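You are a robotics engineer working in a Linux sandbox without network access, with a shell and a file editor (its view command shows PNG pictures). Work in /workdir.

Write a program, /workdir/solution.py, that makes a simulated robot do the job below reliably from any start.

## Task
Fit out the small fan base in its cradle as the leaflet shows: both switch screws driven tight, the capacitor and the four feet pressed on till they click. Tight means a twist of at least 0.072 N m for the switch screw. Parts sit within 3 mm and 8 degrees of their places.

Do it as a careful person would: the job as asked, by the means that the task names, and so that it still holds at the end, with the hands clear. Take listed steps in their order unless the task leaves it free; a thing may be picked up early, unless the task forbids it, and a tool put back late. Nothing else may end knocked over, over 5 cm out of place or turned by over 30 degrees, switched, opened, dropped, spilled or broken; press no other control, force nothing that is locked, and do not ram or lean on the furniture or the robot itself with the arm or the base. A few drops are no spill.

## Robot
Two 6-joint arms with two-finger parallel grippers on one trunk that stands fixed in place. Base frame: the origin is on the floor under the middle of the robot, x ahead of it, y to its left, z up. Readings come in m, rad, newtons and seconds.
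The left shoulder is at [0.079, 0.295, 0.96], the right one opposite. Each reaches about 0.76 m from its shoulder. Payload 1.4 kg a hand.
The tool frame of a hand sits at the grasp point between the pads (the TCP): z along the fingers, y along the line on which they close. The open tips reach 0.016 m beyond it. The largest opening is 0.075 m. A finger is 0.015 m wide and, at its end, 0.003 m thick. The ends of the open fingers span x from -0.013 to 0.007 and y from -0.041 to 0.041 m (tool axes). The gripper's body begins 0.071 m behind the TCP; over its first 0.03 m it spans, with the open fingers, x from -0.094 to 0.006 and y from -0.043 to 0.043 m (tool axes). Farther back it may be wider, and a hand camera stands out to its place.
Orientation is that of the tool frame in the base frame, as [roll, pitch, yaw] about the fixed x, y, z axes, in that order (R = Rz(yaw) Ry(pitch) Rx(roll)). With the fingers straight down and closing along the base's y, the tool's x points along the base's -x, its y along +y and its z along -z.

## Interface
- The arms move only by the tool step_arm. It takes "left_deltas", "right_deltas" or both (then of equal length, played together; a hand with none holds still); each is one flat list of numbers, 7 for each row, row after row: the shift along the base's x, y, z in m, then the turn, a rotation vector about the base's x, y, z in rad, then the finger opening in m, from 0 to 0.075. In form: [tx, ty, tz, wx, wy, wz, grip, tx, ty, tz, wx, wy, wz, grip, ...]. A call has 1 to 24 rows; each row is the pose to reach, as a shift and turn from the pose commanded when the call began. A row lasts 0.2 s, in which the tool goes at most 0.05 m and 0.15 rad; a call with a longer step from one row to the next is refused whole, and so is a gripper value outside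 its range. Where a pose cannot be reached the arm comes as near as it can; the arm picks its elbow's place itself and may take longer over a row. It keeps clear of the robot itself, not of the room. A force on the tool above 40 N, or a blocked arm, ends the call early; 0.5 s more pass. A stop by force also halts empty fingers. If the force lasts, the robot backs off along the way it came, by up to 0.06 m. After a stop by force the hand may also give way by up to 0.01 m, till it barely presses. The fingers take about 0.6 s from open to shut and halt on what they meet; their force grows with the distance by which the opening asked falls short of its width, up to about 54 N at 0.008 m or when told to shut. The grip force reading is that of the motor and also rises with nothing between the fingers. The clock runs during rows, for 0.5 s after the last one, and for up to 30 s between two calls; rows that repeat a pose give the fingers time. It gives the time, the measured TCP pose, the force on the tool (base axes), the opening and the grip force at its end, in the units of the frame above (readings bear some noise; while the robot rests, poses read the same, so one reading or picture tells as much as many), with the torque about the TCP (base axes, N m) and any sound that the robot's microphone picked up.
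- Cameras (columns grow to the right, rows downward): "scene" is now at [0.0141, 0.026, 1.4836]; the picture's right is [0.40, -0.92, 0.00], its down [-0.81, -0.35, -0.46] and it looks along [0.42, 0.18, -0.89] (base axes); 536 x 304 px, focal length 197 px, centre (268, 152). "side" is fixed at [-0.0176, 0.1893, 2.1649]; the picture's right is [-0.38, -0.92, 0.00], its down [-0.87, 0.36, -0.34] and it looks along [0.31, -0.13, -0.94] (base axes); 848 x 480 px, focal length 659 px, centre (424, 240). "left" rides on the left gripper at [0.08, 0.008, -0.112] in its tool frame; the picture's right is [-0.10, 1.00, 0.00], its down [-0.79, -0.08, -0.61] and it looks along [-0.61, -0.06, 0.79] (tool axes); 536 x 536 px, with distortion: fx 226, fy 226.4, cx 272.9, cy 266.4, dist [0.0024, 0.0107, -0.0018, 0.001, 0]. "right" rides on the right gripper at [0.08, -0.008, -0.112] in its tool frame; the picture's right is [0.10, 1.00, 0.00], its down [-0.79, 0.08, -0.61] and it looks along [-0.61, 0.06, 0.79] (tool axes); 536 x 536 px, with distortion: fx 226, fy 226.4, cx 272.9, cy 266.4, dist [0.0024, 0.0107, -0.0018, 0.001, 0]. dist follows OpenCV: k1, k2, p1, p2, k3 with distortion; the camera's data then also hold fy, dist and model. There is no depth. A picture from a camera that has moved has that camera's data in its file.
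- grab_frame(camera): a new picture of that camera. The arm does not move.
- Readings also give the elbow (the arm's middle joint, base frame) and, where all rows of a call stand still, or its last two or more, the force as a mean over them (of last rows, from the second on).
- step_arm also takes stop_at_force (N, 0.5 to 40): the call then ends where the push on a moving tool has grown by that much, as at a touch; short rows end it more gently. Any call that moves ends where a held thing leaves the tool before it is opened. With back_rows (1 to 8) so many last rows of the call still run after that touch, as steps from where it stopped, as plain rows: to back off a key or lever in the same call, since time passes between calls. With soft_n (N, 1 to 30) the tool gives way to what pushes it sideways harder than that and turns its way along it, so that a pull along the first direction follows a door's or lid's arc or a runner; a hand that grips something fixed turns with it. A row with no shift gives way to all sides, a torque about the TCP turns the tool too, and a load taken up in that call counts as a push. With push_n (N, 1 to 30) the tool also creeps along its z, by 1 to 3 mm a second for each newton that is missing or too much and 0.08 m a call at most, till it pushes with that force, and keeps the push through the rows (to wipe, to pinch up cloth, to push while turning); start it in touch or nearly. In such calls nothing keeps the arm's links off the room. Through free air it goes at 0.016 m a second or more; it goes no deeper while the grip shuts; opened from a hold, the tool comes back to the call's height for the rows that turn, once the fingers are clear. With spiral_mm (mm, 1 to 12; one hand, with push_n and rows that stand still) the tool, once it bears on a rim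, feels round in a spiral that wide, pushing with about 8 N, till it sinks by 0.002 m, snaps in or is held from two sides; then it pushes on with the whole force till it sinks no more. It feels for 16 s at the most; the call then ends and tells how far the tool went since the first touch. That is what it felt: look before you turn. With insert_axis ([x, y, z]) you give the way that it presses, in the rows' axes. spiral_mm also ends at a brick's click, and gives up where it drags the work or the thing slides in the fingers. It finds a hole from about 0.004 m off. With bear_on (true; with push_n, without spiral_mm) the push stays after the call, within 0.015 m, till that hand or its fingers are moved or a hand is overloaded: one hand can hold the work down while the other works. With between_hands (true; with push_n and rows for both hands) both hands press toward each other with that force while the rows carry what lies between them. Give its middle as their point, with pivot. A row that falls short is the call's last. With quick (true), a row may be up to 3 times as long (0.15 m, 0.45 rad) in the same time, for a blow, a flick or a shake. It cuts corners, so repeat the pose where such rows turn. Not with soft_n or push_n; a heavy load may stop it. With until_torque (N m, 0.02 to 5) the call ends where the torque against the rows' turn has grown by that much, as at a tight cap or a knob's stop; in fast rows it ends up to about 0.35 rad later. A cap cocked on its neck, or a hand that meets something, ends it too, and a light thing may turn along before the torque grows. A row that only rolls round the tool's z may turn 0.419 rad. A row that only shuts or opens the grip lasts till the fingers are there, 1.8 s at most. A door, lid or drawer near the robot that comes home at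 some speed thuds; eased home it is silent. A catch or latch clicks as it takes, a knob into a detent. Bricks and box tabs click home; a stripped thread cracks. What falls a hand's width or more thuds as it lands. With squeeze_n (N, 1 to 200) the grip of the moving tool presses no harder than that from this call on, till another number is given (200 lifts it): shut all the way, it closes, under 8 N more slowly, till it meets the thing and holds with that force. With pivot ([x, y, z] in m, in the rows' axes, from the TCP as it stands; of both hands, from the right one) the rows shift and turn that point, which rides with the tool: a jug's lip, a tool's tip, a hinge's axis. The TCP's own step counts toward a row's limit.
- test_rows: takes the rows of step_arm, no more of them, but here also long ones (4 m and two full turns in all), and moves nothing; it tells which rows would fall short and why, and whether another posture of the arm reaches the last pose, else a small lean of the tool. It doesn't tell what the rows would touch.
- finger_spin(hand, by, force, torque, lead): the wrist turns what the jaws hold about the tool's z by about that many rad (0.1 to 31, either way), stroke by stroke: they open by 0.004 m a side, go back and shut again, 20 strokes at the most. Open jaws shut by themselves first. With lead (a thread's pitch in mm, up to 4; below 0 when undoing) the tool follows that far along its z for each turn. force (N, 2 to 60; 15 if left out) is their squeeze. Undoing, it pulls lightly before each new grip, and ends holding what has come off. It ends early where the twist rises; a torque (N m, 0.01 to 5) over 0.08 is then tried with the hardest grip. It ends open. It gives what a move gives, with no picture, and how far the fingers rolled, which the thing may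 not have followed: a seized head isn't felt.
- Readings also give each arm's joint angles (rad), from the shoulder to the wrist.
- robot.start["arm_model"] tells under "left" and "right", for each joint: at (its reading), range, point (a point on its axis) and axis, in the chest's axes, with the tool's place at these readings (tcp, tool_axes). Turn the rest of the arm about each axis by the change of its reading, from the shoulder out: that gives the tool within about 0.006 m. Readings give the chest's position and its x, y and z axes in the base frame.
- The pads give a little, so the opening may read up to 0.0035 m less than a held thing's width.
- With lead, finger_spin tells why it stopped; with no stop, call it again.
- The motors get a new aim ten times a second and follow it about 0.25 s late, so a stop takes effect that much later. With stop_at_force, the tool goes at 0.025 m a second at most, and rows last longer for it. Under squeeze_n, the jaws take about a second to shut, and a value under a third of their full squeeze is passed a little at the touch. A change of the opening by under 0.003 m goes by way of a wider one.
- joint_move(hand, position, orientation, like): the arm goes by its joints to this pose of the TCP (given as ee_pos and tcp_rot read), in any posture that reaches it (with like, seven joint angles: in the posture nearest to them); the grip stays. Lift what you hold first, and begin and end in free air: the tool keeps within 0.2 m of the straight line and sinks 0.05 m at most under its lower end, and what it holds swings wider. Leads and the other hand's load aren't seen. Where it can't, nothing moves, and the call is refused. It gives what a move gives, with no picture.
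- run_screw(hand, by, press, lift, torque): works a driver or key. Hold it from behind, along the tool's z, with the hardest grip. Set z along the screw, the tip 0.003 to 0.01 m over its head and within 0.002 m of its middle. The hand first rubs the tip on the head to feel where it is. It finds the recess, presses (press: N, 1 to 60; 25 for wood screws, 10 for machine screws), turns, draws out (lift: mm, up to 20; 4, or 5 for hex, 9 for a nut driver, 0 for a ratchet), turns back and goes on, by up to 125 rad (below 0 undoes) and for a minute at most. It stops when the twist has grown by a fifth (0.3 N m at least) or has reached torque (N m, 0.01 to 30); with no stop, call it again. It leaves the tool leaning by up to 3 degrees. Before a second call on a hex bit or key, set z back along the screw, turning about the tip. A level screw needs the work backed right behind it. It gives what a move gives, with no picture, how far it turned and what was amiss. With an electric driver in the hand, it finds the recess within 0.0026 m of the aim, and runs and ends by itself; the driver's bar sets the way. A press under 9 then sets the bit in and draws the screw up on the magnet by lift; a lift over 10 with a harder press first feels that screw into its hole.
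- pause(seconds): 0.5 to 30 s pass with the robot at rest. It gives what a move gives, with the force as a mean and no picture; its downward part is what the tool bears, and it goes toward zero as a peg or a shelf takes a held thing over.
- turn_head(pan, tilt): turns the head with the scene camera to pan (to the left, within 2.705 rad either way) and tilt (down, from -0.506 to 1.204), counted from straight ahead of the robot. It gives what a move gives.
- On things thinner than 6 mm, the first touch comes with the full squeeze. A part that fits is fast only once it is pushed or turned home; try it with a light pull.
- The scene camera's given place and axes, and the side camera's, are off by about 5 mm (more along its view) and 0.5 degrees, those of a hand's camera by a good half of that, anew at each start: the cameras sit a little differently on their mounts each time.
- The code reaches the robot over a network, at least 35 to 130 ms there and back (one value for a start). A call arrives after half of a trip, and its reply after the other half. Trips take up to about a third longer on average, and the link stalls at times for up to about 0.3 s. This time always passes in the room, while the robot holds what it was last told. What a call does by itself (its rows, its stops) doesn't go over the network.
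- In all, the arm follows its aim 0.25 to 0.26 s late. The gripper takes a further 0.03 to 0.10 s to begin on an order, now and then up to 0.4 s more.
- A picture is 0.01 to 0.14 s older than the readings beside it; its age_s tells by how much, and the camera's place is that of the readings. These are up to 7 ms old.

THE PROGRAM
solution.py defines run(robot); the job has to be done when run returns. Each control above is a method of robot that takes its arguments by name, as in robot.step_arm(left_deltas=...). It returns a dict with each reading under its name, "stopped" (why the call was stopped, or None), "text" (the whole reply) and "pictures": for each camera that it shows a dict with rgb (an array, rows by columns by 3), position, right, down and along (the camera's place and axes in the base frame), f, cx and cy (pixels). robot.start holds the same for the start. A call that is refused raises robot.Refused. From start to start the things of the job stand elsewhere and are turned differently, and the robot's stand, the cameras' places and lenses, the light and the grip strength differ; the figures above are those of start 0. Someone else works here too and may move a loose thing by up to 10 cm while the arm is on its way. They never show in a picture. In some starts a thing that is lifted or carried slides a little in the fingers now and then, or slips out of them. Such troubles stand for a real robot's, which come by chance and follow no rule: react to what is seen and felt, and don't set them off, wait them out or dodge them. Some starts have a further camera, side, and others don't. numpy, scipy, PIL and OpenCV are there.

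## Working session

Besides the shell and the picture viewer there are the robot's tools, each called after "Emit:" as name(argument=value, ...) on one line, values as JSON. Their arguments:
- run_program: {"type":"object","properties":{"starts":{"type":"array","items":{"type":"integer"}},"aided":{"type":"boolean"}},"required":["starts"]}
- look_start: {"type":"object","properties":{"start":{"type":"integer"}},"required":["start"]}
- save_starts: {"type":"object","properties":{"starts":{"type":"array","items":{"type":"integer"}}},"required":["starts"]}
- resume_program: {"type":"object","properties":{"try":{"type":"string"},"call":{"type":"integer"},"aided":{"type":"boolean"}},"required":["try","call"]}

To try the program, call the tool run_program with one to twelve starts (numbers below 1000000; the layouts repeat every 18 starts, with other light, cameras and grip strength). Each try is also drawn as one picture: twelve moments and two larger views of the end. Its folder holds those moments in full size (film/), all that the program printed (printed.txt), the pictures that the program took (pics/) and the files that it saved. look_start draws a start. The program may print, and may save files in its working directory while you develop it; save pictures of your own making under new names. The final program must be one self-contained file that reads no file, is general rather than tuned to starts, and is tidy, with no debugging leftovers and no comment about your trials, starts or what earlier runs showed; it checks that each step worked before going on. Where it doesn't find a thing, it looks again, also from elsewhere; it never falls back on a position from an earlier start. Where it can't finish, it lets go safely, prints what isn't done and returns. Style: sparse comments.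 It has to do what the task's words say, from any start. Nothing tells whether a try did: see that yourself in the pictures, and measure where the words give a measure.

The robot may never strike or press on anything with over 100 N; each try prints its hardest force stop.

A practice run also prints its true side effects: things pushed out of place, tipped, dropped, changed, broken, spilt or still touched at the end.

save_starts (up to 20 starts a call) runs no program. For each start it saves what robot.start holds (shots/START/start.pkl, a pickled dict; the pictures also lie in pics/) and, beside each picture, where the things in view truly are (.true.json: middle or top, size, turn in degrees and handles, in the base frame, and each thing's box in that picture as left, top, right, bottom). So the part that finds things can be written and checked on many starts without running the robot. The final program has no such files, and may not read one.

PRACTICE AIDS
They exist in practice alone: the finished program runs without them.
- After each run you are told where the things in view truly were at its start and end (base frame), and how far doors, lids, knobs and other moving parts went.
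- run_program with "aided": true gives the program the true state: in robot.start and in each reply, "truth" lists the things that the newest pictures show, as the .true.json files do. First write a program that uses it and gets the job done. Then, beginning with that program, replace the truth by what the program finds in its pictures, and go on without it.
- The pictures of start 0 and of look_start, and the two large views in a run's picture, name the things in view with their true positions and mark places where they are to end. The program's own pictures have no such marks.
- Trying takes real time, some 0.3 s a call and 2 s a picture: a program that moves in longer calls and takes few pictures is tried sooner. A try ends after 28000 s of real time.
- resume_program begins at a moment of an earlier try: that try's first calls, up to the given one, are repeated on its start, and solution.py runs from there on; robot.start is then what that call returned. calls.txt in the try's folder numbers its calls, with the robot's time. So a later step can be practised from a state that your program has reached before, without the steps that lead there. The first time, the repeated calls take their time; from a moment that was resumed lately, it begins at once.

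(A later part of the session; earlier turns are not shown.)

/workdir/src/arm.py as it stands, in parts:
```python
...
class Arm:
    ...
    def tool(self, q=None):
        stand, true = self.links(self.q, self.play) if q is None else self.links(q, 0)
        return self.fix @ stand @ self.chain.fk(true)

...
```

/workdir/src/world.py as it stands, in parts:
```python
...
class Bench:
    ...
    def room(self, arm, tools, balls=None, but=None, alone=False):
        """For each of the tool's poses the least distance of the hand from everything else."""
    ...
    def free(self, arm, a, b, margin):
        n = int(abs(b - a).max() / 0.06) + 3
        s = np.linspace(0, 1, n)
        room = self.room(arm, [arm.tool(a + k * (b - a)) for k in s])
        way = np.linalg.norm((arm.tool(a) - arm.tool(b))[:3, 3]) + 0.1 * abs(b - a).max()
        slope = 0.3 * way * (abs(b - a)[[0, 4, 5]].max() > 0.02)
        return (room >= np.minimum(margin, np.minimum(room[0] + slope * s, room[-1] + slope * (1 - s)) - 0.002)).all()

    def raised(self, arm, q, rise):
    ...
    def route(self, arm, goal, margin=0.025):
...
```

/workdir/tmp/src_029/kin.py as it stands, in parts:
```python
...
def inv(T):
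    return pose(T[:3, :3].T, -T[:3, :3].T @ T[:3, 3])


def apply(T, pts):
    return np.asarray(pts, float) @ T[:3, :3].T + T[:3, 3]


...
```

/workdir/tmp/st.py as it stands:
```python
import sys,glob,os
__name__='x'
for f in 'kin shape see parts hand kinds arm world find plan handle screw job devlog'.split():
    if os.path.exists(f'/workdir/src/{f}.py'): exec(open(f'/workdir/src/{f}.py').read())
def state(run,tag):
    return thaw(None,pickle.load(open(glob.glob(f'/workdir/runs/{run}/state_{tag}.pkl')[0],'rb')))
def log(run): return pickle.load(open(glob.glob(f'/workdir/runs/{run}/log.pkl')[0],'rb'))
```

```bash
cd /workdir && sed -n 78,91p runs/030_start76/log.txt | cut -c1-220; cat > tmp/a1.py <<'E'
exec(open('/workdir/tmp/st.py').read())
W=state('030_start76','4')
for a in W.arms:
    print(a.name,a.q,a.tool()[:3,3]*1e3,a.gap,a.grip,W.room(a,a.tool())*1e3,W.room(a,a.tool(),alone=True)*1e3)
    away = np.array([0.95 * a.side * a.chain.A[0, 2], -0.1, 1.55, 1.2, math.pi / 2, 0])
    for m in (0.025,0.012,0.004): print(m,W.route(a,away,m))
    print('room at park',W.room(a,a.tool(away))*1e3)
    for r in (0.01,0.02,0.04,0.08,0.14): q=W.raised(a,a.q,r);print(r,q,W.room(a,a.tool(q))*1e3,W.free(a,a.q,q,0.025))
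print([(t.name,np.round(apply(inv(W.base),t.at)*1e3)) for t in W.things if t.T is not None])
E
python tmp/a1.py
```

```text
306 464s IN blue key attempt 0
310 468s check blue key share 0.86 n 120 base 0.93 [ 0.2 -0.1  1.4 -1.7  6.6 -6.7] TRUE [-14, 16, 0] tilt 0
310 468s STEP 3 real 63 s
310 468s CHECKPOINT 3
310 468s move switch left cost 0.3 tilt 12 None 0.0 
313 479s confirm switch share 0.86 presence 0.98 base 0.95 [-0.34 -0.15  0.36]
323 487s take switch left q2 1.50 slack 16 room 6 off 1.0 n 2 [-0.1 -0.7  1.1  2.8 -9.2  4.6] gap 27.0 of 27.3 share 0.84 base 0.88
325 489s gauge share 0.92 n 200 base 0.97 [ 0.1 -0.1  0.1 -4.5 -1.5 -3.3]
336 502s  aim 1.0 n 3 q2 1.37 [ 0.7 -0.2 12.3] aside [0. 0.]
338 504s  dip [-4.8 -7.5 -0.7] xyz [-0.3 -0.2  1.8] base 0.94 TRUE [-15, 15, 1] tilt 1
338 504s IN switch attempt 0
342 508s check switch share 0.94 n 244 base 0.98 [ 0.2  0.3  1.7 25.   3.9 -1.8] TRUE [-15, 15, 0] tilt 0
342 508s STEP 4 real 66 s
342 508s CHECKPOINT 4
left [0.2 0.8 1.3 1.1 1.4 1.7] [495.3 124.2 864.6] 0.043 0.043300000000000005 [28.] [28.]
0.025 [array([-0.9, -0.1,  1.6,  1.2,  1.6,  0. ])]
0.012 [array([-0.9, -0.1,  1.6,  1.2,  1.6,  0. ])]
0.004 [array([-0.9, -0.1,  1.6,  1.2,  1.6,  0. ])]
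room at park [70.7]
0.01 [0.2 0.8 1.3 1.2 1.4 1.7] [38.8] True
0.02 [0.2 0.7 1.2 1.2 1.4 1.7] [48.8] True
0.04 [0.2 0.7 1.2 1.3 1.4 1.7] [68.8] True
0.08 [0.2 0.7 1.  1.4 1.4 1.7] [108.8] True
0.14 [0.2 0.4 1.3 1.5 1.4 1.7] [228.5] True
right [0.3 1.  1.2 0.3 1.2 1.8] [600.3 -11.4 829.1] 0.028 0.028531924581796868 [2.] [2.]
0.025 None
0.012 None
0.004 None
room at park [68.]
0.01 [0.3 1.  1.2 0.3 1.2 1.8] [1.2] True
0.02 [0.3 1.  1.2 0.4 1.2 1.8] [0.6] True
0.04 [0.3 1.  1.2 0.4 1.2 1.8] [10.9] False
0.08 [0.3 0.9 1.1 0.5 1.2 1.8] [32.3] False
0.14 [0.3 0.9 0.9 0.8 1.2 1.8] [45.3] False
[('parts block', array([ -35., -225.,   10.])), ('tool block', array([  80., -282.,   23.])), ('red key', array([-34.,  33.,  40.])), ('white key', array([-34.,  11.,  40.])), ('yellow key', array([-34., -11.,  40.])), ('blue key', array([-34., -33.,  40.])), ('switch', array([-34.,   0.,  64.])), ('weight', array([  46., -202.,    9.])), ('terminal', array([-154., -301.,    8.])), ('grommet', array([-199.,  233.,    7.])), ('plate', array([ 36., 224.,  16.])), ('screw', array([-127., -369.,    8.])), ('screw', array([-204., -281.,    8.])), ('capacitor', array([-126., -211.,   14.])), ('foot', array([-130., -155.,   11.])), ('foot', array([-210.,  -69.,   12.])), ('foot', array([  80., -136.,   12.])), ('foot', array([ 120., -127.,   12.])), ('driver', array([  80., -280.,   72.]))]
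```

```bash
cd /workdir && grep -E -B4 -A6 "drawn" runs/030_start74/log.txt | cut -c1-220; echo; grep -E -B3 -A3 "drawn" runs/030_start86/log.txt | cut -c1-220; cat runs/030_start74/printed.txt | tail -5; ls runs/030_start74 | grep -v dbg
```

```text
575 742s  end 24 [  0.2   0.3 -13.5] sunk 4.5 felt [0.07, 0.11, 0.16] lean 45 [(0.792, 34.0)]
586 754s  point 0.8 n 4 q2 2.07 [1.7 0.5 4.3]
588 755s  dip 25 [-0.8 -0.  -3.6] aside [0. 0.]
590 758s  end 25 [ -0.1   0.  -13.8] sunk 4.8 felt [0.3] lean 45 [(0.792, 19.0)]
593 762s  drawn -2.6223382515181415 [-1.5  3.6  1.1] [ -2.6 -36.   14.4] []
598 767s  drawn -2.0712398956855838 [-2.1  2.   3.6] [ 11.9 -28.8   3. ] []
603 772s  drawn -1.3897359921923869 [-4.1  0.7  3.2] [ 17.  -31.1   0.8] []
608 777s  drawn 7.309716670061861 [-2.4 -0.3  8.5] [-8.   0.7  1.6] []
608 777s TIGHT 25 down 9.0
608 777s relay back [-56.  -81.   76.8] left 48.0 0.1
620 788s  point 0.8 n 4 q2 2.13 [1.2 0.1 4. ]
623 792s   depth [ -0.1  -0.  -10.4] []
625 794s   depth [  1.7   0.6 -19.3] []
627 797s   depth [  2.6   0.7 -19.8] []

571 706s  point 1.1 n 6 q2 2.04 [ 1.4 -1.8  4.7]
573 707s  dip 25 [ 0.  -0.2 -1.9] aside [0. 0.]
575 709s  end 25 [ 0.2 -0.  -8.4] sunk 2.9 felt [0.43] lean 46 [(0.792, -53.0)]
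578 713s  drawn 2.4761839145214237 [-2.9  1.5  4. ] [ 1.3 -3.  -0.4] []
578 713s TIGHT 25 down 5.6
578 713s relay back [-56.   81.   76.8] right 48.0 0.1
594 726s  point 1.1 n 6 q2 2.31 [0.9 0.1 5.1]
calls 675 pics 281 t 852.5 cpu 38 MB 188
calls.txt
film
film.png
log.pkl
log.txt
pics
printed.txt
solution.py
state_4.pkl
state_5.pkl
state_G.pkl
state_survey.pkl
```

```bash
cd /workdir && sed -n '/CHECKPOINT 5/,/CHECKPOINT 6/p' runs/030_start77/log.txt | cut -c1-210 | head -90
```

```text
173 278s CHECKPOINT 5
173 278s move screw right cost 10.6 tilt 32 0 0.0 
177 299s confirm screw share 0.54 presence 0.61 base 0.96 [ 0.6  -0.5  -0.01]
197 312s take screw right q2 1.11 slack 9 room 4 off 7.1 n 8 [ 3.7 -3.2 -4.2  8.7 -6.1 11. ] gap 17.7 of 9.0 share 0.31 base 0.93
199 314s move screw right cost 11.0 tilt 44 0 0.0 
202 326s confirm screw share 0.66 presence 0.90 base 0.00 [ 0.1  2.9 -0.3]
226 342s take screw right q2 1.09 slack 9 room 3 off 3.3 n 10 [ 1.7  1.9 -2.2  7.9 32.5  0.2] gap 17.9 of 9.0 share 0.72 base 0.00
228 344s move screw left cost 2.5 tilt 26 None 0.0 
233 362s confirm screw share 0.78 presence 0.97 base 0.54 [ 1.8 -0.7  0. ]
247 371s take screw left q2 1.33 slack 9 room 3 off 6.7 n 5 [-4.2 -0.5 -4.3 -0.5  2.1 32.5] gap 17.4 of 9.0 share 0.71 base 0.00
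249 374s move screw right cost 4.3 tilt 2 None 0.0 
254 395s confirm screw share 0.47 presence 0.22 base 0.86 [ 3.  -2.1 -0.2]
254 395s search [('screw', 0, 3.9)] missing []
260 418s search [('screw', 1, 2.0)] missing []
260 418s move screw right cost 4.8 tilt 26 None 0.0 
266 441s confirm screw share 0.51 presence 0.47 base 0.51 [4.7 0.6 0.7]
266 441s search [] missing ['screw']
271 455s search [('screw', 1, 4.8)] missing []
273 457s search [('screw', 1, 0.4)] missing []
273 457s move screw left cost 4.9 tilt 50 None 0.0 
275 466s confirm screw share 0.86 presence 0.97 base 0.00 [-1.7 -0.2  0.6]
292 477s take screw left q2 1.93 slack 9 room 4 off 0.9 n 6 [ 0.  -0.8 -0.  -0.8 -2.1 -0.7] gap 7.5 of 9.0 share 0.56 base 0.00
294 479s gauge share 0.93 n 14 base 0.00 [-1.   -0.04 -0.61  0.27  0.01  0.15]
303 493s set down [-1.   2.9 -0.1] [0.41 0.01 0.75] [([0.409, 0.005, 0.748], -46.0, 0)]
303 493s move screw right cost 3.1 tilt 36 None 0.0 
307 510s confirm screw share 0.44 presence 0.68 base 0.64 [-2.3  2.1 -0.2]
319 518s take screw right q2 1.95 slack 24 room 12 off 0.6 n 4 [ 0.4 -0.4 -0.  -4.6  8.   1.1] gap 0.0 of 9.0 share 0.63 base 0.00
321 521s move screw right cost 3.1 tilt 36 None 0.0 
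323 526s confirm screw share 0.15 presence 0.00 base 0.00 [ 2.2  0.4 -0.1]
323 526s search [('screw', 1, 0.2)] missing []
327 536s search [('screw', 1, 0.7)] missing []
329 540s search [('screw', 1, 1.9)] missing []
329 540s move screw left cost 11.6 tilt 26 0 0.0 
331 549s confirm screw share 0.32 presence 0.61 base 0.00 [ 3.7 -0.3  0.1]
331 549s search [] missing ['screw']
333 552s search [('screw', 1, 2.6)] missing []
335 554s search [('screw', 1, 3.2)] missing []
335 554s move screw left cost 1.3 tilt 2 None 0.0 
337 563s confirm screw share 0.79 presence 0.76 base 0.00 [ 2.  -3.3 -0. ]
352 574s take screw left q2 1.34 slack 9 room 3 off 0.9 n 5 [-0.   0.  -0.8  1.3  3.4  6.2] gap 7.8 of 9.0 share 0.37 base 0.00
354 575s gauge share 0.70 n 23 base 0.00 [-2.1 -0.2 -1.5 19.2 -0.2 92.2]
362 584s set down [-0.9  1.2 -0.1] [0.41 0.   0.74] [([0.412, 0.001, 0.743], -36.0, 78)]
362 584s move screw left cost 13.4 tilt 26 0 0.0 
365 596s confirm screw share 0.48 presence 0.74 base 0.00 [-0.9 -1.8 -0.1]
377 604s take screw left q2 0.54 slack 9 room 4 off 7.2 n 4 [ 0.4 -3.4 -5.7  2.7  6.1  2.4] gap 17.9 of 9.0 share 0.45 base 0.00
379 607s move screw left cost 13.4 tilt 2 1 0.0 
382 619s confirm screw share 0.43 presence 0.77 base 0.00 [ 1.4 -1.  -0.1]
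391 625s take screw left q2 1.41 slack 9 room 4 off 0.9 n 2 [ -0.    0.    0.  -11.5  -8.7 -33.5] gap 8.1 of 9.0 share 0.66 base 0.00
393 627s gauge share 0.54 n 24 base 0.00 [-0.2 -0.  -0.1 20.7 -0.2 93.7]
393 627s  regauge share 0.88 n 17 [ -6.4   0.1   1.2 -12.5 460.1 -30.4]
401 639s set down [0.2 1.4 1.4] [0.41 0.   0.74] [([0.415, 0.006, 0.743], 82.0, 78)]
401 639s EXC the screw does not go in
401 639s STEP 6 real 467 s
401 639s CHECKPOINT 6
```

```bash
cd /workdir && cat tmp/calls.py; python tmp/calls.py 030_start74 570 612 "switch screw" "fan base" | cut -c1-260; python tmp/calls.py 030_start86 565 584 "switch screw" "fan base"| cut -c1-260
```

```text
exec(open('/workdir/tmp/st.py').read())
L=log(sys.argv[1]);a,b=int(sys.argv[2]),int(sys.argv[3])
for i in range(a-1,b):
    k,kw,o=L['calls'][i]
    if k=='grab_frame':
        T=[(t['name'][-8:],t['centre'],t['yaw'],t['tilt']) for t in o.get('truth') or [] if 'centre' in t and any(w in t['name'] for w in sys.argv[4:])]
        print(i+1,'pic',*T);continue
    h='left' if 'left_deltas' in kw or kw.get('hand')=='left' else 'right'
    print(i+1,k[:4],h,len(kw.get(h+'_deltas',[]))//7,np.array(o[h+'_ee_pos'])*1e3,'F',o[h+'_wrist_force'],'T',o[h+'_ft_torque'],'gap',o[h+'_finger_gap'],extra(o['text'])[:80])
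570 step left 3 [375.7 447.8 898. ] F [-2.2, -0.2, 2.2] T [0.03, 0.04, -0.02] gap 0.0187 
571 pic ('ch screw', [0.374, 0.447, 0.793], 121.0, 0)
572 step left 7 [374.6 447.8 895.1] F [3.6, -0.9, 6.1] T [-0.11, 0.15, 0.07] gap 0.0187 
573 step left 7 [375.4 447.5 895.2] F [-4.9, -3.8, 6.0] T [-0.05, 0.15, 0.11] gap 0.0187 
574 step left 7 [376.7 447.4 896.7] F [-2.9, -5.6, 4.7] T [0.06, 0.1, 0.16] gap 0.0187 
575 pic ('ch screw', [0.374, 0.447, 0.792], 34.0, 0) ('ch screw', [0.503, 0.24, 0.748], -69.0, 0)
576 step left 3 [378.3 446.4 905.7] F [1.5, -1.2, -6.5] T [0.03, -0.2, 0.06] gap 0.0187 
577 step left 22 [372.3 445.5 907.6] F [-5.9, 1.0, -1.0] T [-0.08, -0.05, -0.07] gap 0.0187 
578 pic ('ch screw', [0.374, 0.447, 0.792], 32.0, 0)
579 step left 3 [377.9 446.8 908.8] F [-0.4, 0.4, -0.5] T [0.03, -0.04, -0.01] gap 0.0187 
580 pic ('ch screw', [0.374, 0.447, 0.792], 32.0, 0)
581 step left 3 [377.3 447.9 908.2] F [0.0, -0.5, -1.0] T [0.02, -0.06, 0.05] gap 0.0187 
582 pic ('ch screw', [0.374, 0.447, 0.792], 32.0, 0)
583 step left 3 [376.8 448.1 908.2] F [0.5, -1.1, -1.3] T [0.04, 0.0, 0.0] gap 0.0187 
584 pic ('ch screw', [0.374, 0.447, 0.792], 32.0, 0)
585 step left 3 [376.2 448.4 906.7] F [1.7, -1.2, -1.5] T [0.02, -0.01, -0.03] gap 0.0187 
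586 pic ('ch screw', [0.374, 0.447, 0.792], 32.0, 0)
587 step left 3 [375.8 448.1 898.2] F [-2.4, -0.5, 1.3] T [-0.02, 0.03, 0.0] gap 0.0187 
588 pic ('ch screw', [0.374, 0.447, 0.792], 32.0, 0)
589 step left 8 [374.6 447.8 895.2] F [3.9, 1.0, 6.5] T [-0.18, 0.27, 0.3] gap 0.0187 
590 pic ('ch screw', [0.374, 0.447, 0.792], 19.0, 0)
591 step left 9 [375.3 447.1 896. ] F [-5.0, 1.1, -2.6] T [0.04, -0.1, -0.19] gap 0.0187 
592 step left 3 [374.8 446.9 904.4] F [1.7, 0.9, -7.2] T [0.15, -0.17, -0.08] gap 0.0187 
593 pic ('ch screw', [0.374, 0.446, 0.8], 21.0, 3)
594 step left 2 [374.6 448.1 897.5] F [0.2, 0.6, 2.7] T [-0.01, -0.01, -0.04] gap 0.0187 
595 pic ('ch screw', [0.375, 0.446, 0.794], 21.0, 1)
596 step left 9 [375.5 446.3 896.8] F [-4.5, 0.6, -1.5] T [-0.02, -0.14, -0.22] gap 0.0187 
597 step left 3 [376.5 446.4 904.3] F [1.5, 1.4, -7.6] T [0.16, -0.2, -0.07] gap 0.0187 
598 pic ('ch screw', [0.375, 0.446, 0.8], 21.0, 3)
599 step left 2 [374.6 446.8 896.1] F [0.8, 0.1, 3.3] T [-0.05, 0.07, 0.0] gap 0.0187 
600 pic ('ch screw', [0.375, 0.446, 0.792], 21.0, 0)
601 step left 9 [375.1 446.1 896.7] F [-4.6, 1.2, -3.1] T [0.06, -0.11, -0.23] gap 0.0187 
602 step left 3 [375.  446.1 905.7] F [1.7, 0.5, -7.1] T [0.16, -0.19, -0.04] gap 0.0187 
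603 pic ('ch screw', [0.375, 0.446, 0.801], 23.0, 3)
604 step left 2 [373.9 446.2 899.9] F [0.4, -0.1, 2.1] T [0.03, 0.04, 0.06] gap 0.0187 
605 pic ('ch screw', [0.375, 0.446, 0.792], 23.0, 0)
606 step left 9 [372.9 444.2 900.4] F [-6.3, 0.2, -2.6] T [-0.01, -0.08, -0.1] gap 0.0187 
607 step left 3 [370.6 444.3 908.6] F [-0.7, -0.7, -4.1] T [0.02, -0.08, 0.03] gap 0.0187 
608 pic ('ch screw', [0.375, 0.446, 0.792], 23.0, 0)
609 step left 12 [459.1 331.7 947.3] F [-6.1, 0.7, -1.4] T [-0.04, 0.09, 0.1] gap 0.0187 
610 pic ('ch screw', [0.375, 0.446, 0.792], 23.0, 0) ('ch screw', [0.503, 0.24, 0.748], -69.0, 0)
611 step left 4 [462.4 329.2 929.2] F [1.3, 1.0, 3.4] T [-0.01, 0.07, -0.08] gap 0.0187 
612 pic ('ch screw', [0.375, 0.446, 0.792], 23.0, 0) ('ch screw', [0.503, 0.24, 0.748], -69.0, 0)
565 pic ('ch screw', [0.43, 0.202, 0.792], -38.0, 0)
566 step left 3 [428.  192.6 913.8] F [1.6, -0.5, -0.9] T [0.01, 0.0, -0.01] gap 0.0207 
567 pic ('ch screw', [0.43, 0.202, 0.792], -38.0, 0)
568 step left 3 [428.4 192.8 914.3] F [1.7, -0.9, 0.3] T [0.01, 0.0, -0.03] gap 0.0207 
569 pic ('ch screw', [0.43, 0.202, 0.792], -38.0, 0)
570 step left 3 [428.5 193.3 914.3] F [0.7, -1.2, -1.2] T [-0.01, 0.01, 0.01] gap 0.0207 
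571 pic ('ch screw', [0.43, 0.202, 0.792], -38.0, 0)
572 step left 3 [427.9 193.3 906.6] F [-2.6, 1.5, 3.8] T [-0.02, 0.12, -0.01] gap 0.0207 
573 pic ('ch screw', [0.43, 0.202, 0.792], -38.0, 0)
574 step left 8 [427.8 196.5 911.5] F [0.5, -2.2, 6.9] T [0.03, 0.25, 0.43] gap 0.0207 
575 pic ('ch screw', [0.431, 0.201, 0.792], -53.0, 0)
576 step left 9 [427.2 194.9 910.8] F [-3.6, 4.2, -0.8] T [-0.05, -0.03, -0.08] gap 0.0207 
577 step left 3 [425.1 196.8 917. ] F [0.8, 1.8, -3.8] T [-0.01, -0.06, -0.01] gap 0.0207 
578 pic ('ch screw', [0.431, 0.202, 0.792], -53.0, 0)
579 step left 14 [404.9 219.9 955.1] F [1.0, -0.9, 2.7] T [0.03, 0.08, 0.07] gap 0.0207 
580 pic ('ch screw', [0.431, 0.202, 0.792], -53.0, 0) ('ch screw', [0.289, 0.097, 0.743], -54.0, 78)
581 step left 3 [404.8 220.2 937.7] F [-0.2, -0.6, 2.4] T [0.03, 0.11, 0.08] gap 0.0207 
582 pic ('ch screw', [0.431, 0.202, 0.792], -53.0, 0) ('ch screw', [0.289, 0.097, 0.743], -54.0, 78)
583 step left 3 [409.9 219.3 935.7] F [-0.2, 0.1, -0.8] T [-0.02, -0.02, 0.02] gap 0.0207 
584 pic ('ch screw', [0.431, 0.202, 0.792], -53.0, 0) ('ch screw', [0.289, 0.097, 0.743], -54.0, 78)
```

```bash
cd /workdir && cat > tmp/a2.py <<'E'
exec(open('/workdir/tmp/st.py').read())
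for run in ('030_start74','030_start86'):
    L=log(run)
    for i in (589,):
        o=L['calls'][i-15*(run[-2:]=='86')][2]
        for t in o['truth']:
            if 'screw' in t['name']: print(t)
E
python tmp/a2.py; grep -E " end " runs/030_start74/log.txt | cut -c1-150;  grep -E " end " runs/030_start86/log.txt | cut -c1-150 | tail -12; grep -l -i crack runs/*/log.txt; grep slide runs/030_start74/log.txt | tail
```

```text
{'name': 'switch screw', 'centre': [0.374, 0.447, 0.792], 'size': [0.009, 0.009, 0.016], 'yaw': 19.0, 'tilt': 0, 'foot_top_z': [0.784, 0.8]}
{'name': 'yellow cross screwdriver', 'centre': [0.366, 0.44, 0.862], 'size': [0.024, 0.024, 0.131], 'yaw': 15.0, 'tilt': 9, 'foot_top_z': [0.795, 0.929]}
{'name': 'switch screw', 'centre': [0.431, 0.201, 0.792], 'size': [0.009, 0.009, 0.016], 'yaw': -53.0, 'tilt': 0, 'foot_top_z': [0.784, 0.8]}
{'name': 'yellow cross screwdriver', 'centre': [0.429, 0.202, 0.863], 'size': [0.024, 0.024, 0.131], 'yaw': 29.0, 'tilt': 2, 'foot_top_z': [0.797, 0.929]}
213 294s  end 0 [-0.7 -0.4 -7.4] sunk 7.4 felt [0.08, 0.07, 0.05] lean 40 [(0.797, 12.0)]
228 313s  end 1 [ 0.4 -0.1 -7.9] sunk 5.1 felt [0.05, 0.05, 0.09] lean 40 [(0.797, -71.0)]
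243 332s  end 2 [ 0.3 -0.1 -8. ] sunk 3.9 felt [0.08, 0.04, 0.08] lean 40 [(0.797, -168.0)]
262 353s  end 3 [ 0.6 -0.2 -8.5] sunk 3.7 felt [0.07, 0.11, 0.07] lean 40 [(0.796, 110.0)]
279 373s  end 4 [ 0.3 -0.1 -8.6] sunk 3.3 felt [0.09, 0.1, 0.05] lean 40 [(0.796, 15.0)]
292 390s  end 5 [ 0.3 -0.2 -9. ] sunk 3.4 felt [0.06, 0.11, 0.03] lean 40 [(0.796, -71.0)]
309 410s  end 6 [ 0.3 -0.2 -9.2] sunk 3.2 felt [0.07, 0.11, 0.06] lean 41 [(0.796, -159.0)]
322 427s  end 7 [ 0.4 -0.2 -9.6] sunk 3.3 felt [0.13, 0.1, 0.08] lean 41 [(0.796, 110.0)]
337 446s  end 8 [ 0.7 -0.1 -9.7] sunk 3.2 felt [0.06, 0.07, 0.08] lean 41 [(0.795, 21.0)]
352 464s  end 9 [  0.3  -0.2 -10. ] sunk 3.3 felt [0.09, 0.08, 0.06] lean 41 [(0.795, -69.0)]
367 483s  end 10 [  0.5  -0.1 -10.2] sunk 3.1 felt [0.08, 0.11, 0.03] lean 42 [(0.795, -157.0)]
378 499s  end 11 [  0.6   0.  -10.3] sunk 3.0 felt [0.03, 0.07, 0.06] lean 42 [(0.795, 113.0)]
393 517s  end 12 [  0.4  -0.1 -10.6] sunk 3.2 felt [0.09, 0.06, 0.05] lean 42 [(0.795, 23.0)]
414 540s  end 13 [  0.5  -0.1 -10.7] sunk 3.1 felt [0.09, 0.1, 0.06] lean 42 [(0.794, -69.0)]
433 562s  end 14 [  0.6  -0.2 -11.1] sunk 3.3 felt [0.08, 0.12, 0.06] lean 43 [(0.794, -156.0)]
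446 579s  end 15 [  0.7  -0.1 -11.2] sunk 3.1 felt [0.1, 0.06, 0.08] lean 43 [(0.794, 107.0)]
459 596s  end 16 [  0.3  -0.2 -11.3] sunk 3.0 felt [0.11, 0.07, 0.08] lean 43 [(0.794, 24.0)]
474 615s  end 17 [  0.3  -0.2 -11.7] sunk 3.3 felt [0.1, 0.09, 0.07] lean 44 [(0.794, -66.0)]
485 630s  end 18 [  0.5  -0.2 -12. ] sunk 3.3 felt [0.09, 0.08, 0.09] lean 44 [(0.794, -154.0)]
500 649s  end 19 [  0.8  -1.2 -12.6] sunk 3.6 felt [0.08, 0.08, 0.04] lean 44 [(0.793, 118.0)]
517 669s  end 20 [  0.3   0.1 -12.7] sunk 3.7 felt [0.07, 0.1, 0.11] lean 45 [(0.793, 29.0)]
532 687s  end 21 [  0.2   0.  -12.8] sunk 3.8 felt [0.09, 0.08, 0.12] lean 45 [(0.793, -59.0)]
543 703s  end 22 [  0.1   0.1 -13.2] sunk 4.2 felt [0.0, 0.08, 0.05] lean 45 [(0.793, -149.0)]
562 725s  end 23 [  0.3   0.2 -13.6] sunk 4.6 felt [0.11, 0.1, 0.05] lean 45 [(0.793, 121.0)]
575 742s  end 24 [  0.2   0.3 -13.5] sunk 4.5 felt [0.07, 0.11, 0.16] lean 45 [(0.792, 34.0)]
590 758s  end 25 [ -0.1   0.  -13.8] sunk 4.8 felt [0.3] lean 45 [(0.792, 19.0)]
426 530s  end 14 [ 1.  -0.  -6.7] sunk 3.4 felt [0.11, 0.11, 0.05] lean 42 [(0.794, 133.0)]
437 545s  end 15 [ 1.1 -0.1 -6.8] sunk 3.2 felt [0.08, 0.11, 0.09] lean 42 [(0.794, 41.0)]
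448 560s  end 16 [ 0.9 -0.  -6.9] sunk 3.0 felt [0.12, 0.12, 0.1] lean 43 [(0.794, -49.0)]
461 576s  end 17 [ 0.9 -0.  -7. ] sunk 3.0 felt [0.1, 0.08, 0.07] lean 43 [(0.794, -140.0)]
476 593s  end 18 [ 0.6 -0.  -7.2] sunk 3.0 felt [0.1, 0.11, 0.09] lean 44 [(0.793, 130.0)]
489 610s  end 19 [ 0.7  0.  -7.6] sunk 3.3 felt [0.09, 0.13, 0.09] lean 44 [(0.793, 39.0)]
500 624s  end 20 [ 0.6 -0.  -7.7] sunk 3.1 felt [0.07, 0.1, 0.11] lean 44 [(0.793, -51.0)]
517 643s  end 21 [ 0.6  0.  -7.8] sunk 3.0 felt [0.1, 0.1, 0.09] lean 45 [(0.793, -141.0)]
532 660s  end 22 [ 0.8  0.  -8.2] sunk 3.3 felt [0.1, 0.12, 0.09] lean 45 [(0.793, 128.0)]
545 677s  end 23 [ 0.6  0.  -8.3] sunk 3.1 felt [0.12, 0.08, 0.08] lean 45 [(0.792, 38.0)]
556 692s  end 24 [ 0.9  0.1 -8.4] sunk 3.0 felt [0.1, 0.15, 0.29] lean 46 [(0.792, -38.0)]
575 709s  end 25 [ 0.2 -0.  -8.4] sunk 2.9 felt [0.43] lean 46 [(0.792, -53.0)]
156 229s   slide -0.00525
196 274s   slide -0.004
644 818s   slide 0.004
```

```bash
cd /workdir && sed -n '/CHECKPOINT 5/,$p' runs/030_start74/log.txt | head -42 | cut -c1-220; ls runs/030_start74/pics | sed -n 60,100p | tr '\n' ' '; cat tmp/pv.py; python tmp/calls.py 030_start74 195 590 "driver" | grep pic | awk 'NR%8==0' | cut -c1-100
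```

```text
134 204s CHECKPOINT 5
134 204s first left 56.0 0.1 [ 32.4 -37.6]
136 208s   block share 0.94 n 181 base 0.84 [ 1.9  2.  -0.4]
136 208s   sight share 0.82 n 71 lean [-14.6  22. ] tip z 745.6 []
138 214s   block share 0.91 n 249 base 0.00 [-1.4 -4.2  0.3]
138 214s   sight share 0.85 n 97 lean [-13.8  21.7] tip z 745.5 [([0.713, 0.275, 0.811], -47.0, 1)]
140 216s   block share 0.85 n 235 base 0.00 [ 0.09 -0.04  0.6 ]
140 216s   sight share 0.92 n 98 lean [-11.2  20.2] tip z 746.1 [([0.713, 0.275, 0.811], -47.0, 1)]
142 218s   block share 0.85 n 234 base 0.00 [0.3 1.6 0.6]
142 218s   sight share 0.92 n 98 lean [-7.8 21.7] tip z 746.6 [([0.713, 0.275, 0.811], -47.0, 1)]
144 219s   block share 0.85 n 236 base 0.00 [-0.15  0.2  -0.11]
144 219s   sight share 0.90 n 98 lean [-5.2 21.2] tip z 746.6 [([0.713, 0.275, 0.811], -47.0, 1)]
146 221s   block share 0.84 n 203 base 0.00 [-0.39 -0.24 -0.44]
146 221s   sight share 0.87 n 97 lean [-5.6 20.7] tip z 746.0 [([0.713, 0.275, 0.811], -47.0, 1)]
148 222s   block share 0.86 n 231 base 0.00 [ 0.5 -1.3  0.8]
148 222s   sight share 0.92 n 98 lean [-5.4 20.6] tip z 746.9 [([0.713, 0.275, 0.811], -47.0, 1)]
150 224s   block share 0.85 n 231 base 0.00 [-0.11 -0.61  0.08]
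150 224s   sight share 0.91 n 98 lean [-4.4 20.9] tip z 747.0 [([0.713, 0.275, 0.811], -47.0, 1)]
152 225s   block share 0.86 n 230 base 0.00 [ 0.18 -0.37  0.04]
152 225s   sight share 0.89 n 98 lean [-4.4 21.9] tip z 747.0 [([0.713, 0.275, 0.811], -47.0, 1)]
153 227s take driver left off 1.8 gap 22.2 [([0.713, 0.275, 0.812], -47.0, 1)]
154 227s   block share 0.83 n 229 base 0.00 [ 0.01  0.27 -0.21]
156 229s   slide -0.00525
156 229s   in hand share 0.78 [ -0.   -1.1  -0.  -11.1  -0.1  -0. ] grip [ 0.   0.  -2.1 -0.   4.4  0. ] [([0.712, 0.275, 0.856], -46.0, 1)]
156 229s relay [-56.  -81.   76.8] left 40.00000000000001 0.1
172 242s  point 1.7 n 6 q2 2.37 [ 0.4 -0.9  3. ]
175 246s   depth [ -1.9  -0.4 -10.4] []
177 248s   depth [  1.7   0.1 -13.7] []
179 251s   depth [  2.6  -0.  -13.9] []
182 256s stood deep 13.9 yaw off home 6 []
184 261s   sight share 0.67 n 52 lean [-55.  138.8] tip z 802.8 []
186 266s   sight share 0.21 n 117 lean [-57.6 151.1] tip z 803.0 []
188 268s   sight share 0.15 n 119 lean [-56.8 152.7] tip z 802.9 []
190 270s   sight share 0.18 n 119 lean [-57.8 171.5] tip z 803.0 []
192 271s   sight share 0.18 n 119 lean [-60.6 172.6] tip z 802.8 []
193 272s take driver left off 0.3 gap 20.8 []
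196 274s   slide -0.004
196 274s   in hand share 0.69 [-0.  -0.7 -0.  -9.7 -0.1  0. ] grip [ 0.2  0.  -3.6 -0.  -0.9 -0. ] []
207 287s  point 0.6 n 3 q2 2.00 [1.8 0.2 4.2]
209 288s  dip 0 [-2.4 -0.7 -4.2] aside [0. 0.]
213 294s  end 0 [-0.7 -0.4 -7.4] sunk 7.4 felt [0.08, 0.07, 0.05] lean 40 [(0.797, 12.0)]
222 305s  point 1.0 n 3 q2 1.99 [3.1 0.3 5.3]
083_left.png 085_left.json 085_left.png 087_left.json 087_left.png 089_left.json 089_left.png 091_left.json 091_left.png 094_left.json 094_left.png 096_left.json 096_left.png 100_left.json 100_left.png 103_left.json 103_left.png 106_left.json 106_left.png 108_left.json 108_left.png 110_left.json 110_left.png 112_left.json 112_left.png 116_left.json 116_left.png 120_left.json 120_left.png 121_left.json 121_left.png 123_left.json 123_left.png 125_left.json 125_left.png 127_left.json 127_left.png 129_left.json 129_left.png 131_left.json 131_left.png exec(open('/workdir/tmp/st.py').read())
import json
def views(run,W,first=0,last=10**9):
    """(call number, view, truth) for every hand picture of a run"""
    L=log(run);files=sorted(glob.glob(f'/workdir/runs/{run}/pics/*.png'),key=lambda f:int(f.split('/')[-1].split('_')[0]))
    G=[(i,c) for i,c in enumerate(L['calls']) if c[0]=='grab_frame'];files=files[len(files)-len(G):]
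    n0=len(open(glob.glob(f'/workdir/runs/{run}/calls.txt')[0]).read().strip().split('\n'))-len(L['calls'])
    class Cam:
        def grab_frame(s,camera): return {'pictures':{camera:s.d}}
    W.robot=Cam()
    for f,(i,c) in zip(files,G):
        cam=c[1]['camera']
        if cam not in HANDS or not first<=n0+i+1<=last: continue
        r=next((L['calls'][k][2] for k in range(i,-1,-1) if cam+'_joint angles' in L['calls'][k][2]),L['start'])
        W.robot.d=dict(c[2]['pictures'][cam],rgb=cv2.imread(f)[...,::-1].copy())
        for a in W.arms: a.note(r);a.play=np.zeros(6);a.fix=np.eye(4)
        yield n0+i+1,W.look(W.arms[HANDS.index(cam)]),c[2].get('truth')
class Quiet:
    n=0;t=0;truth=None;log=sys.stdout
SPY=Quiet()
213 pic
233 pic ('ewdriver', [0.375, 0.44, 0.877], 39.0, 6)
252 pic ('ewdriver', [0.375, 0.44, 0.875], 39.0, 6)
271 pic ('ewdriver', [0.375, 0.44, 0.876], 39.0, 6)
292 pic
312 pic ('ewdriver', [0.371, 0.439, 0.876], 39.0, 6)
331 pic ('ewdriver', [0.375, 0.44, 0.874], 41.0, 7)
352 pic
372 pic ('ewdriver', [0.375, 0.44, 0.874], 41.0, 7)
393 pic
410 pic ('ewdriver', [0.374, 0.439, 0.866], 42.0, 6)
429 pic ('ewdriver', [0.374, 0.439, 0.866], 42.0, 7)
451 pic ('ewdriver', [0.375, 0.439, 0.874], 43.0, 7)
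470 pic ('ewdriver', [0.374, 0.439, 0.865], 44.0, 7)
492 pic ('ewdriver', [0.375, 0.438, 0.873], 49.0, 8)
511 pic ('ewdriver', [0.374, 0.438, 0.872], 51.0, 8)
532 pic
552 pic ('ewdriver', [0.375, 0.437, 0.872], 51.0, 8)
571 pic ('ewdriver', [0.373, 0.438, 0.864], 51.0, 8)
590 pic ('ewdriver', [0.366, 0.44, 0.862], 15.0, 9)
```

```bash
cd /workdir && grep -h "stood" runs/0{2[3-9],30}_*/log.txt | cut -c1-90 | awk '{print $5}' | tr '\n' ' '; grep -H " slide" runs/0{2[5-9],30}_*/log.txt | awk '{print $1,$NF}' | sed 's/runs.//; s/.log.txt//' | tr '\n' ';' | cut -c1-2500; cat tmp/sheet.py; python tmp/sheet.py 030_start74 154 213 4
```

```text
14.6 16.0 22.6 39.8 14.0 39.7 13.8 16.1 36.3 39.8 14.1 16.8 13.6 14.6 13.9 19.8 40.6 40.4 14.0 14.5 40.4 40.3 027_start0:117 -0.00175;027_start0:156 -0.003;027_start5:165 0.0015;027_start6:826 -0.00175;027_start6:991 -0.00175;029_start56:957 0.002;030_start74:156 -0.00525;030_start74:196 -0.004;030_start74:644 0.004;030_start86:145 None;
import sys,glob,cv2,numpy as np
def sheet(files,out,cols=6,size=None):
    ims=[cv2.imread(f) for f in files]
    if size: ims=[cv2.resize(i,(size,size*i.shape[0]//i.shape[1]),interpolation=cv2.INTER_AREA) for i in ims]
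    while len(ims)%cols: ims.append(ims[0]*0)
    cv2.imwrite(out,np.vstack([np.hstack(ims[i:i+cols]) for i in range(0,len(ims),cols)]))
if __name__=='__main__':
    run,a,b=sys.argv[1],int(sys.argv[2]),int(sys.argv[3])
    F=[f for f in sorted(glob.glob('runs/%s/dbg_*.jpg'%run)) if a<=int(f.split('dbg_')[1][:4])<=b]
    sheet(F,'tmp/sheet.png',int(sys.argv[4]) if len(sys.argv)>4 else 4)
```

View /workdir/tmp/sheet.png

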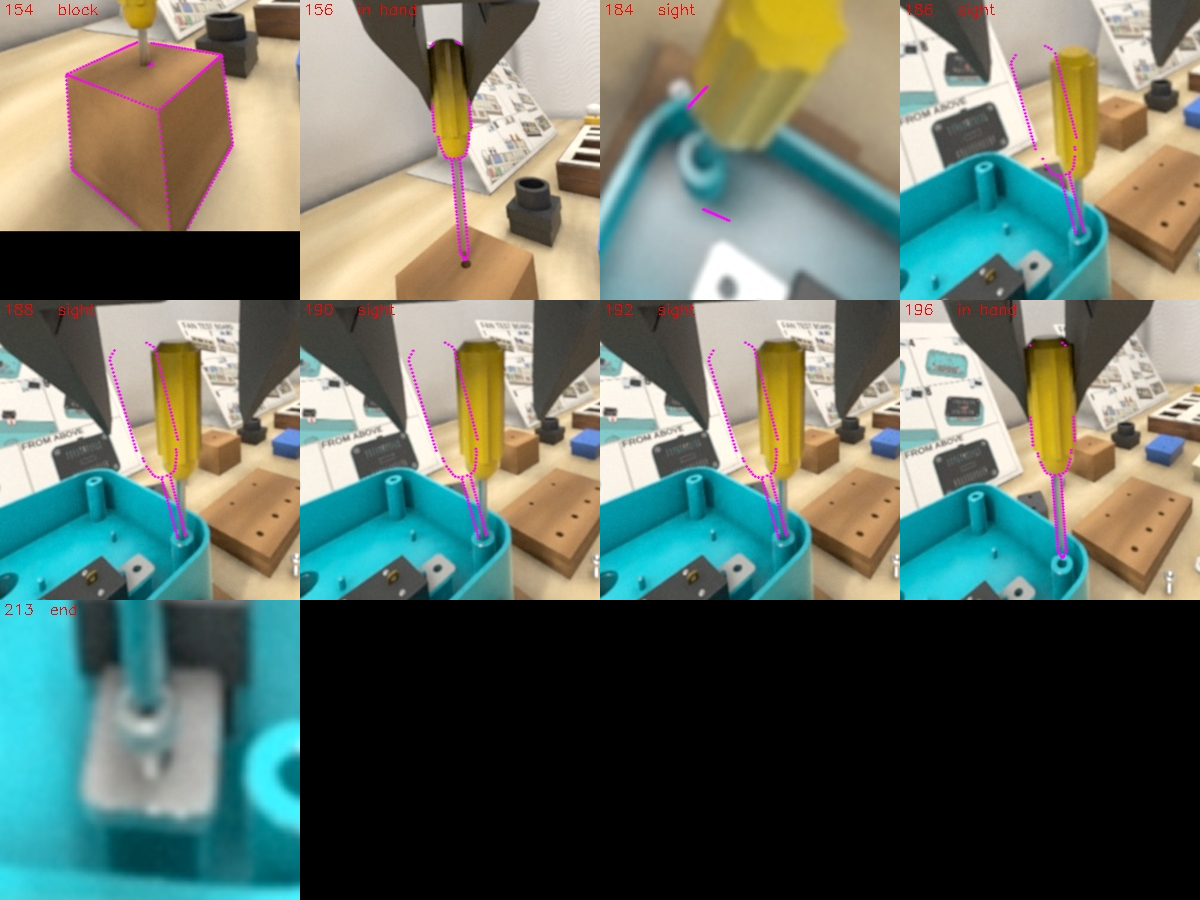

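```bash
cd /workdir && python tmp/sheet.py 030_start77 174 340 6; python tmp/calls.py 030_start77 177 198 "switch screw" | cut -c1-200;  python tmp/calls.py 030_start77 233 248 "switch screw" | cut -c1-200
```

```text
177 pic ('ch screw', [0.58, 0.101, 0.797], -83.0, 0) ('ch screw', [0.505, 0.005, 0.743], 67.0, 78)
178 step right 4 [496.3  16.3 773.5] F [-2.3, -2.7, 2.9] T [-0.02, 0.07, -0.07] gap 0.0177 
179 pic ('ch screw', [0.58, 0.101, 0.797], -83.0, 0) ('ch screw', [0.505, 0.005, 0.743], 67.0, 78)
180 step right 3 [497.5  18.7 771. ] F [-1.2, -1.8, -0.2] T [0.08, 0.02, 0.02] gap 0.0177 
181 pic ('ch screw', [0.58, 0.101, 0.797], -83.0, 0) ('ch screw', [0.505, 0.005, 0.743], 67.0, 78)
182 step right 3 [498.8  19.6 775.2] F [-1.5, -1.9, 0.1] T [-0.02, -0.01, 0.04] gap 0.0177 
183 pic ('ch screw', [0.58, 0.101, 0.797], -83.0, 0) ('ch screw', [0.505, 0.005, 0.743], 67.0, 78)
184 step right 3 [497.7  18.1 771.4] F [1.9, 2.0, -0.4] T [-0.04, 0.05, 0.03] gap 0.0177 
185 pic ('ch screw', [0.58, 0.101, 0.797], -83.0, 0) ('ch screw', [0.505, 0.005, 0.743], 67.0, 78)
186 step right 4 [501.6  23.3 767.6] F [-3.1, -6.1, 3.9] T [0.22, 0.2, 0.16] gap 0.0177 
187 pic ('ch screw', [0.58, 0.101, 0.797], -83.0, 0) ('ch screw', [0.506, 0.006, 0.743], 65.0, 78)
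188 step right 3 [499.9  20.8 768.1] F [0.1, -0.5, 2.5] T [0.21, 0.32, 0.05] gap 0.0177 
189 pic ('ch screw', [0.58, 0.101, 0.797], -83.0, 0) ('ch screw', [0.506, 0.006, 0.743], 65.0, 78)
190 step right 3 [500.1  20.6 768.2] F [-2.4, -3.9, 1.5] T [0.22, 0.2, 0.02] gap 0.0177 
191 pic ('ch screw', [0.58, 0.101, 0.797], -83.0, 0) ('ch screw', [0.506, 0.006, 0.743], 65.0, 78)
192 step right 3 [499.9  20.4 768.4] F [-2.1, -2.3, 0.8] T [0.12, 0.1, 0.04] gap 0.0177 
193 pic ('ch screw', [0.58, 0.101, 0.797], -83.0, 0) ('ch screw', [0.506, 0.006, 0.743], 65.0, 78)
194 step right 3 [499.5  20.4 768.3] F [0.6, 0.1, 1.6] T [0.1, 0.22, 0.03] gap 0.0177 
195 pic ('ch screw', [0.58, 0.101, 0.797], -83.0, 0) ('ch screw', [0.506, 0.006, 0.743], 65.0, 78)
196 step right 3 [500.   20.5 768.4] F [2.2, 3.0, 1.9] T [0.18, 0.28, 0.07] gap 0.0177 
197 pic ('ch screw', [0.58, 0.101, 0.797], -83.0, 0) ('ch screw', [0.506, 0.006, 0.743], 65.0, 78)
198 step right 2 [500.3  20.8 768.6] F [-3.7, -4.9, 0.9] T [0.08, -0.04, -0.01] gap 0.0177 
233 pic ('ch screw', [0.506, 0.006, 0.743], 65.0, 78)
234 step left 3 [496.    7.9 768.4] F [-6.1, 4.6, 1.5] T [0.01, 0.1, 0.01] gap 0.0177 
235 pic ('ch screw', [0.506, 0.006, 0.743], 65.0, 78)
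236 step left 3 [496.8   7.3 769.5] F [0.6, -0.9, -0.9] T [-0.01, 0.04, -0.06] gap 0.0177 
237 pic ('ch screw', [0.506, 0.006, 0.743], 65.0, 78)
238 step left 3 [498.1   6.  765.2] F [-7.8, 4.5, 3.7] T [-0.06, -0.37, 0.06] gap 0.0177 
239 pic ('ch screw', [0.506, 0.006, 0.743], 65.0, 78)
240 step left 3 [497.9   5.6 765.6] F [-3.3, 0.4, 2.1] T [-0.11, -0.38, 0.04] gap 0.0177 
241 pic ('ch screw', [0.506, 0.006, 0.743], 65.0, 78)
242 step left 3 [498.3   5.3 765.5] F [-3.3, 2.0, 2.2] T [-0.06, -0.26, 0.0] gap 0.0177 
243 pic ('ch screw', [0.506, 0.006, 0.743], 65.0, 78)
244 step left 3 [498.7   6.3 765.3] F [-4.4, 2.4, 2.2] T [-0.05, -0.3, 0.05] gap 0.0177 
245 pic ('ch screw', [0.506, 0.006, 0.743], 65.0, 78)
246 step left 3 [498.5   7.2 765.4] F [-1.4, 0.1, 3.6] T [-0.05, -0.59, 0.09] gap 0.0174 
247 pic ('ch screw', [0.506, 0.006, 0.743], 65.0, 78)
248 step left 2 [498.4   7.  765.8] F [-0.5, 0.2, 1.2] T [-0.03, -0.34, 0.04] gap 0.0177 
```

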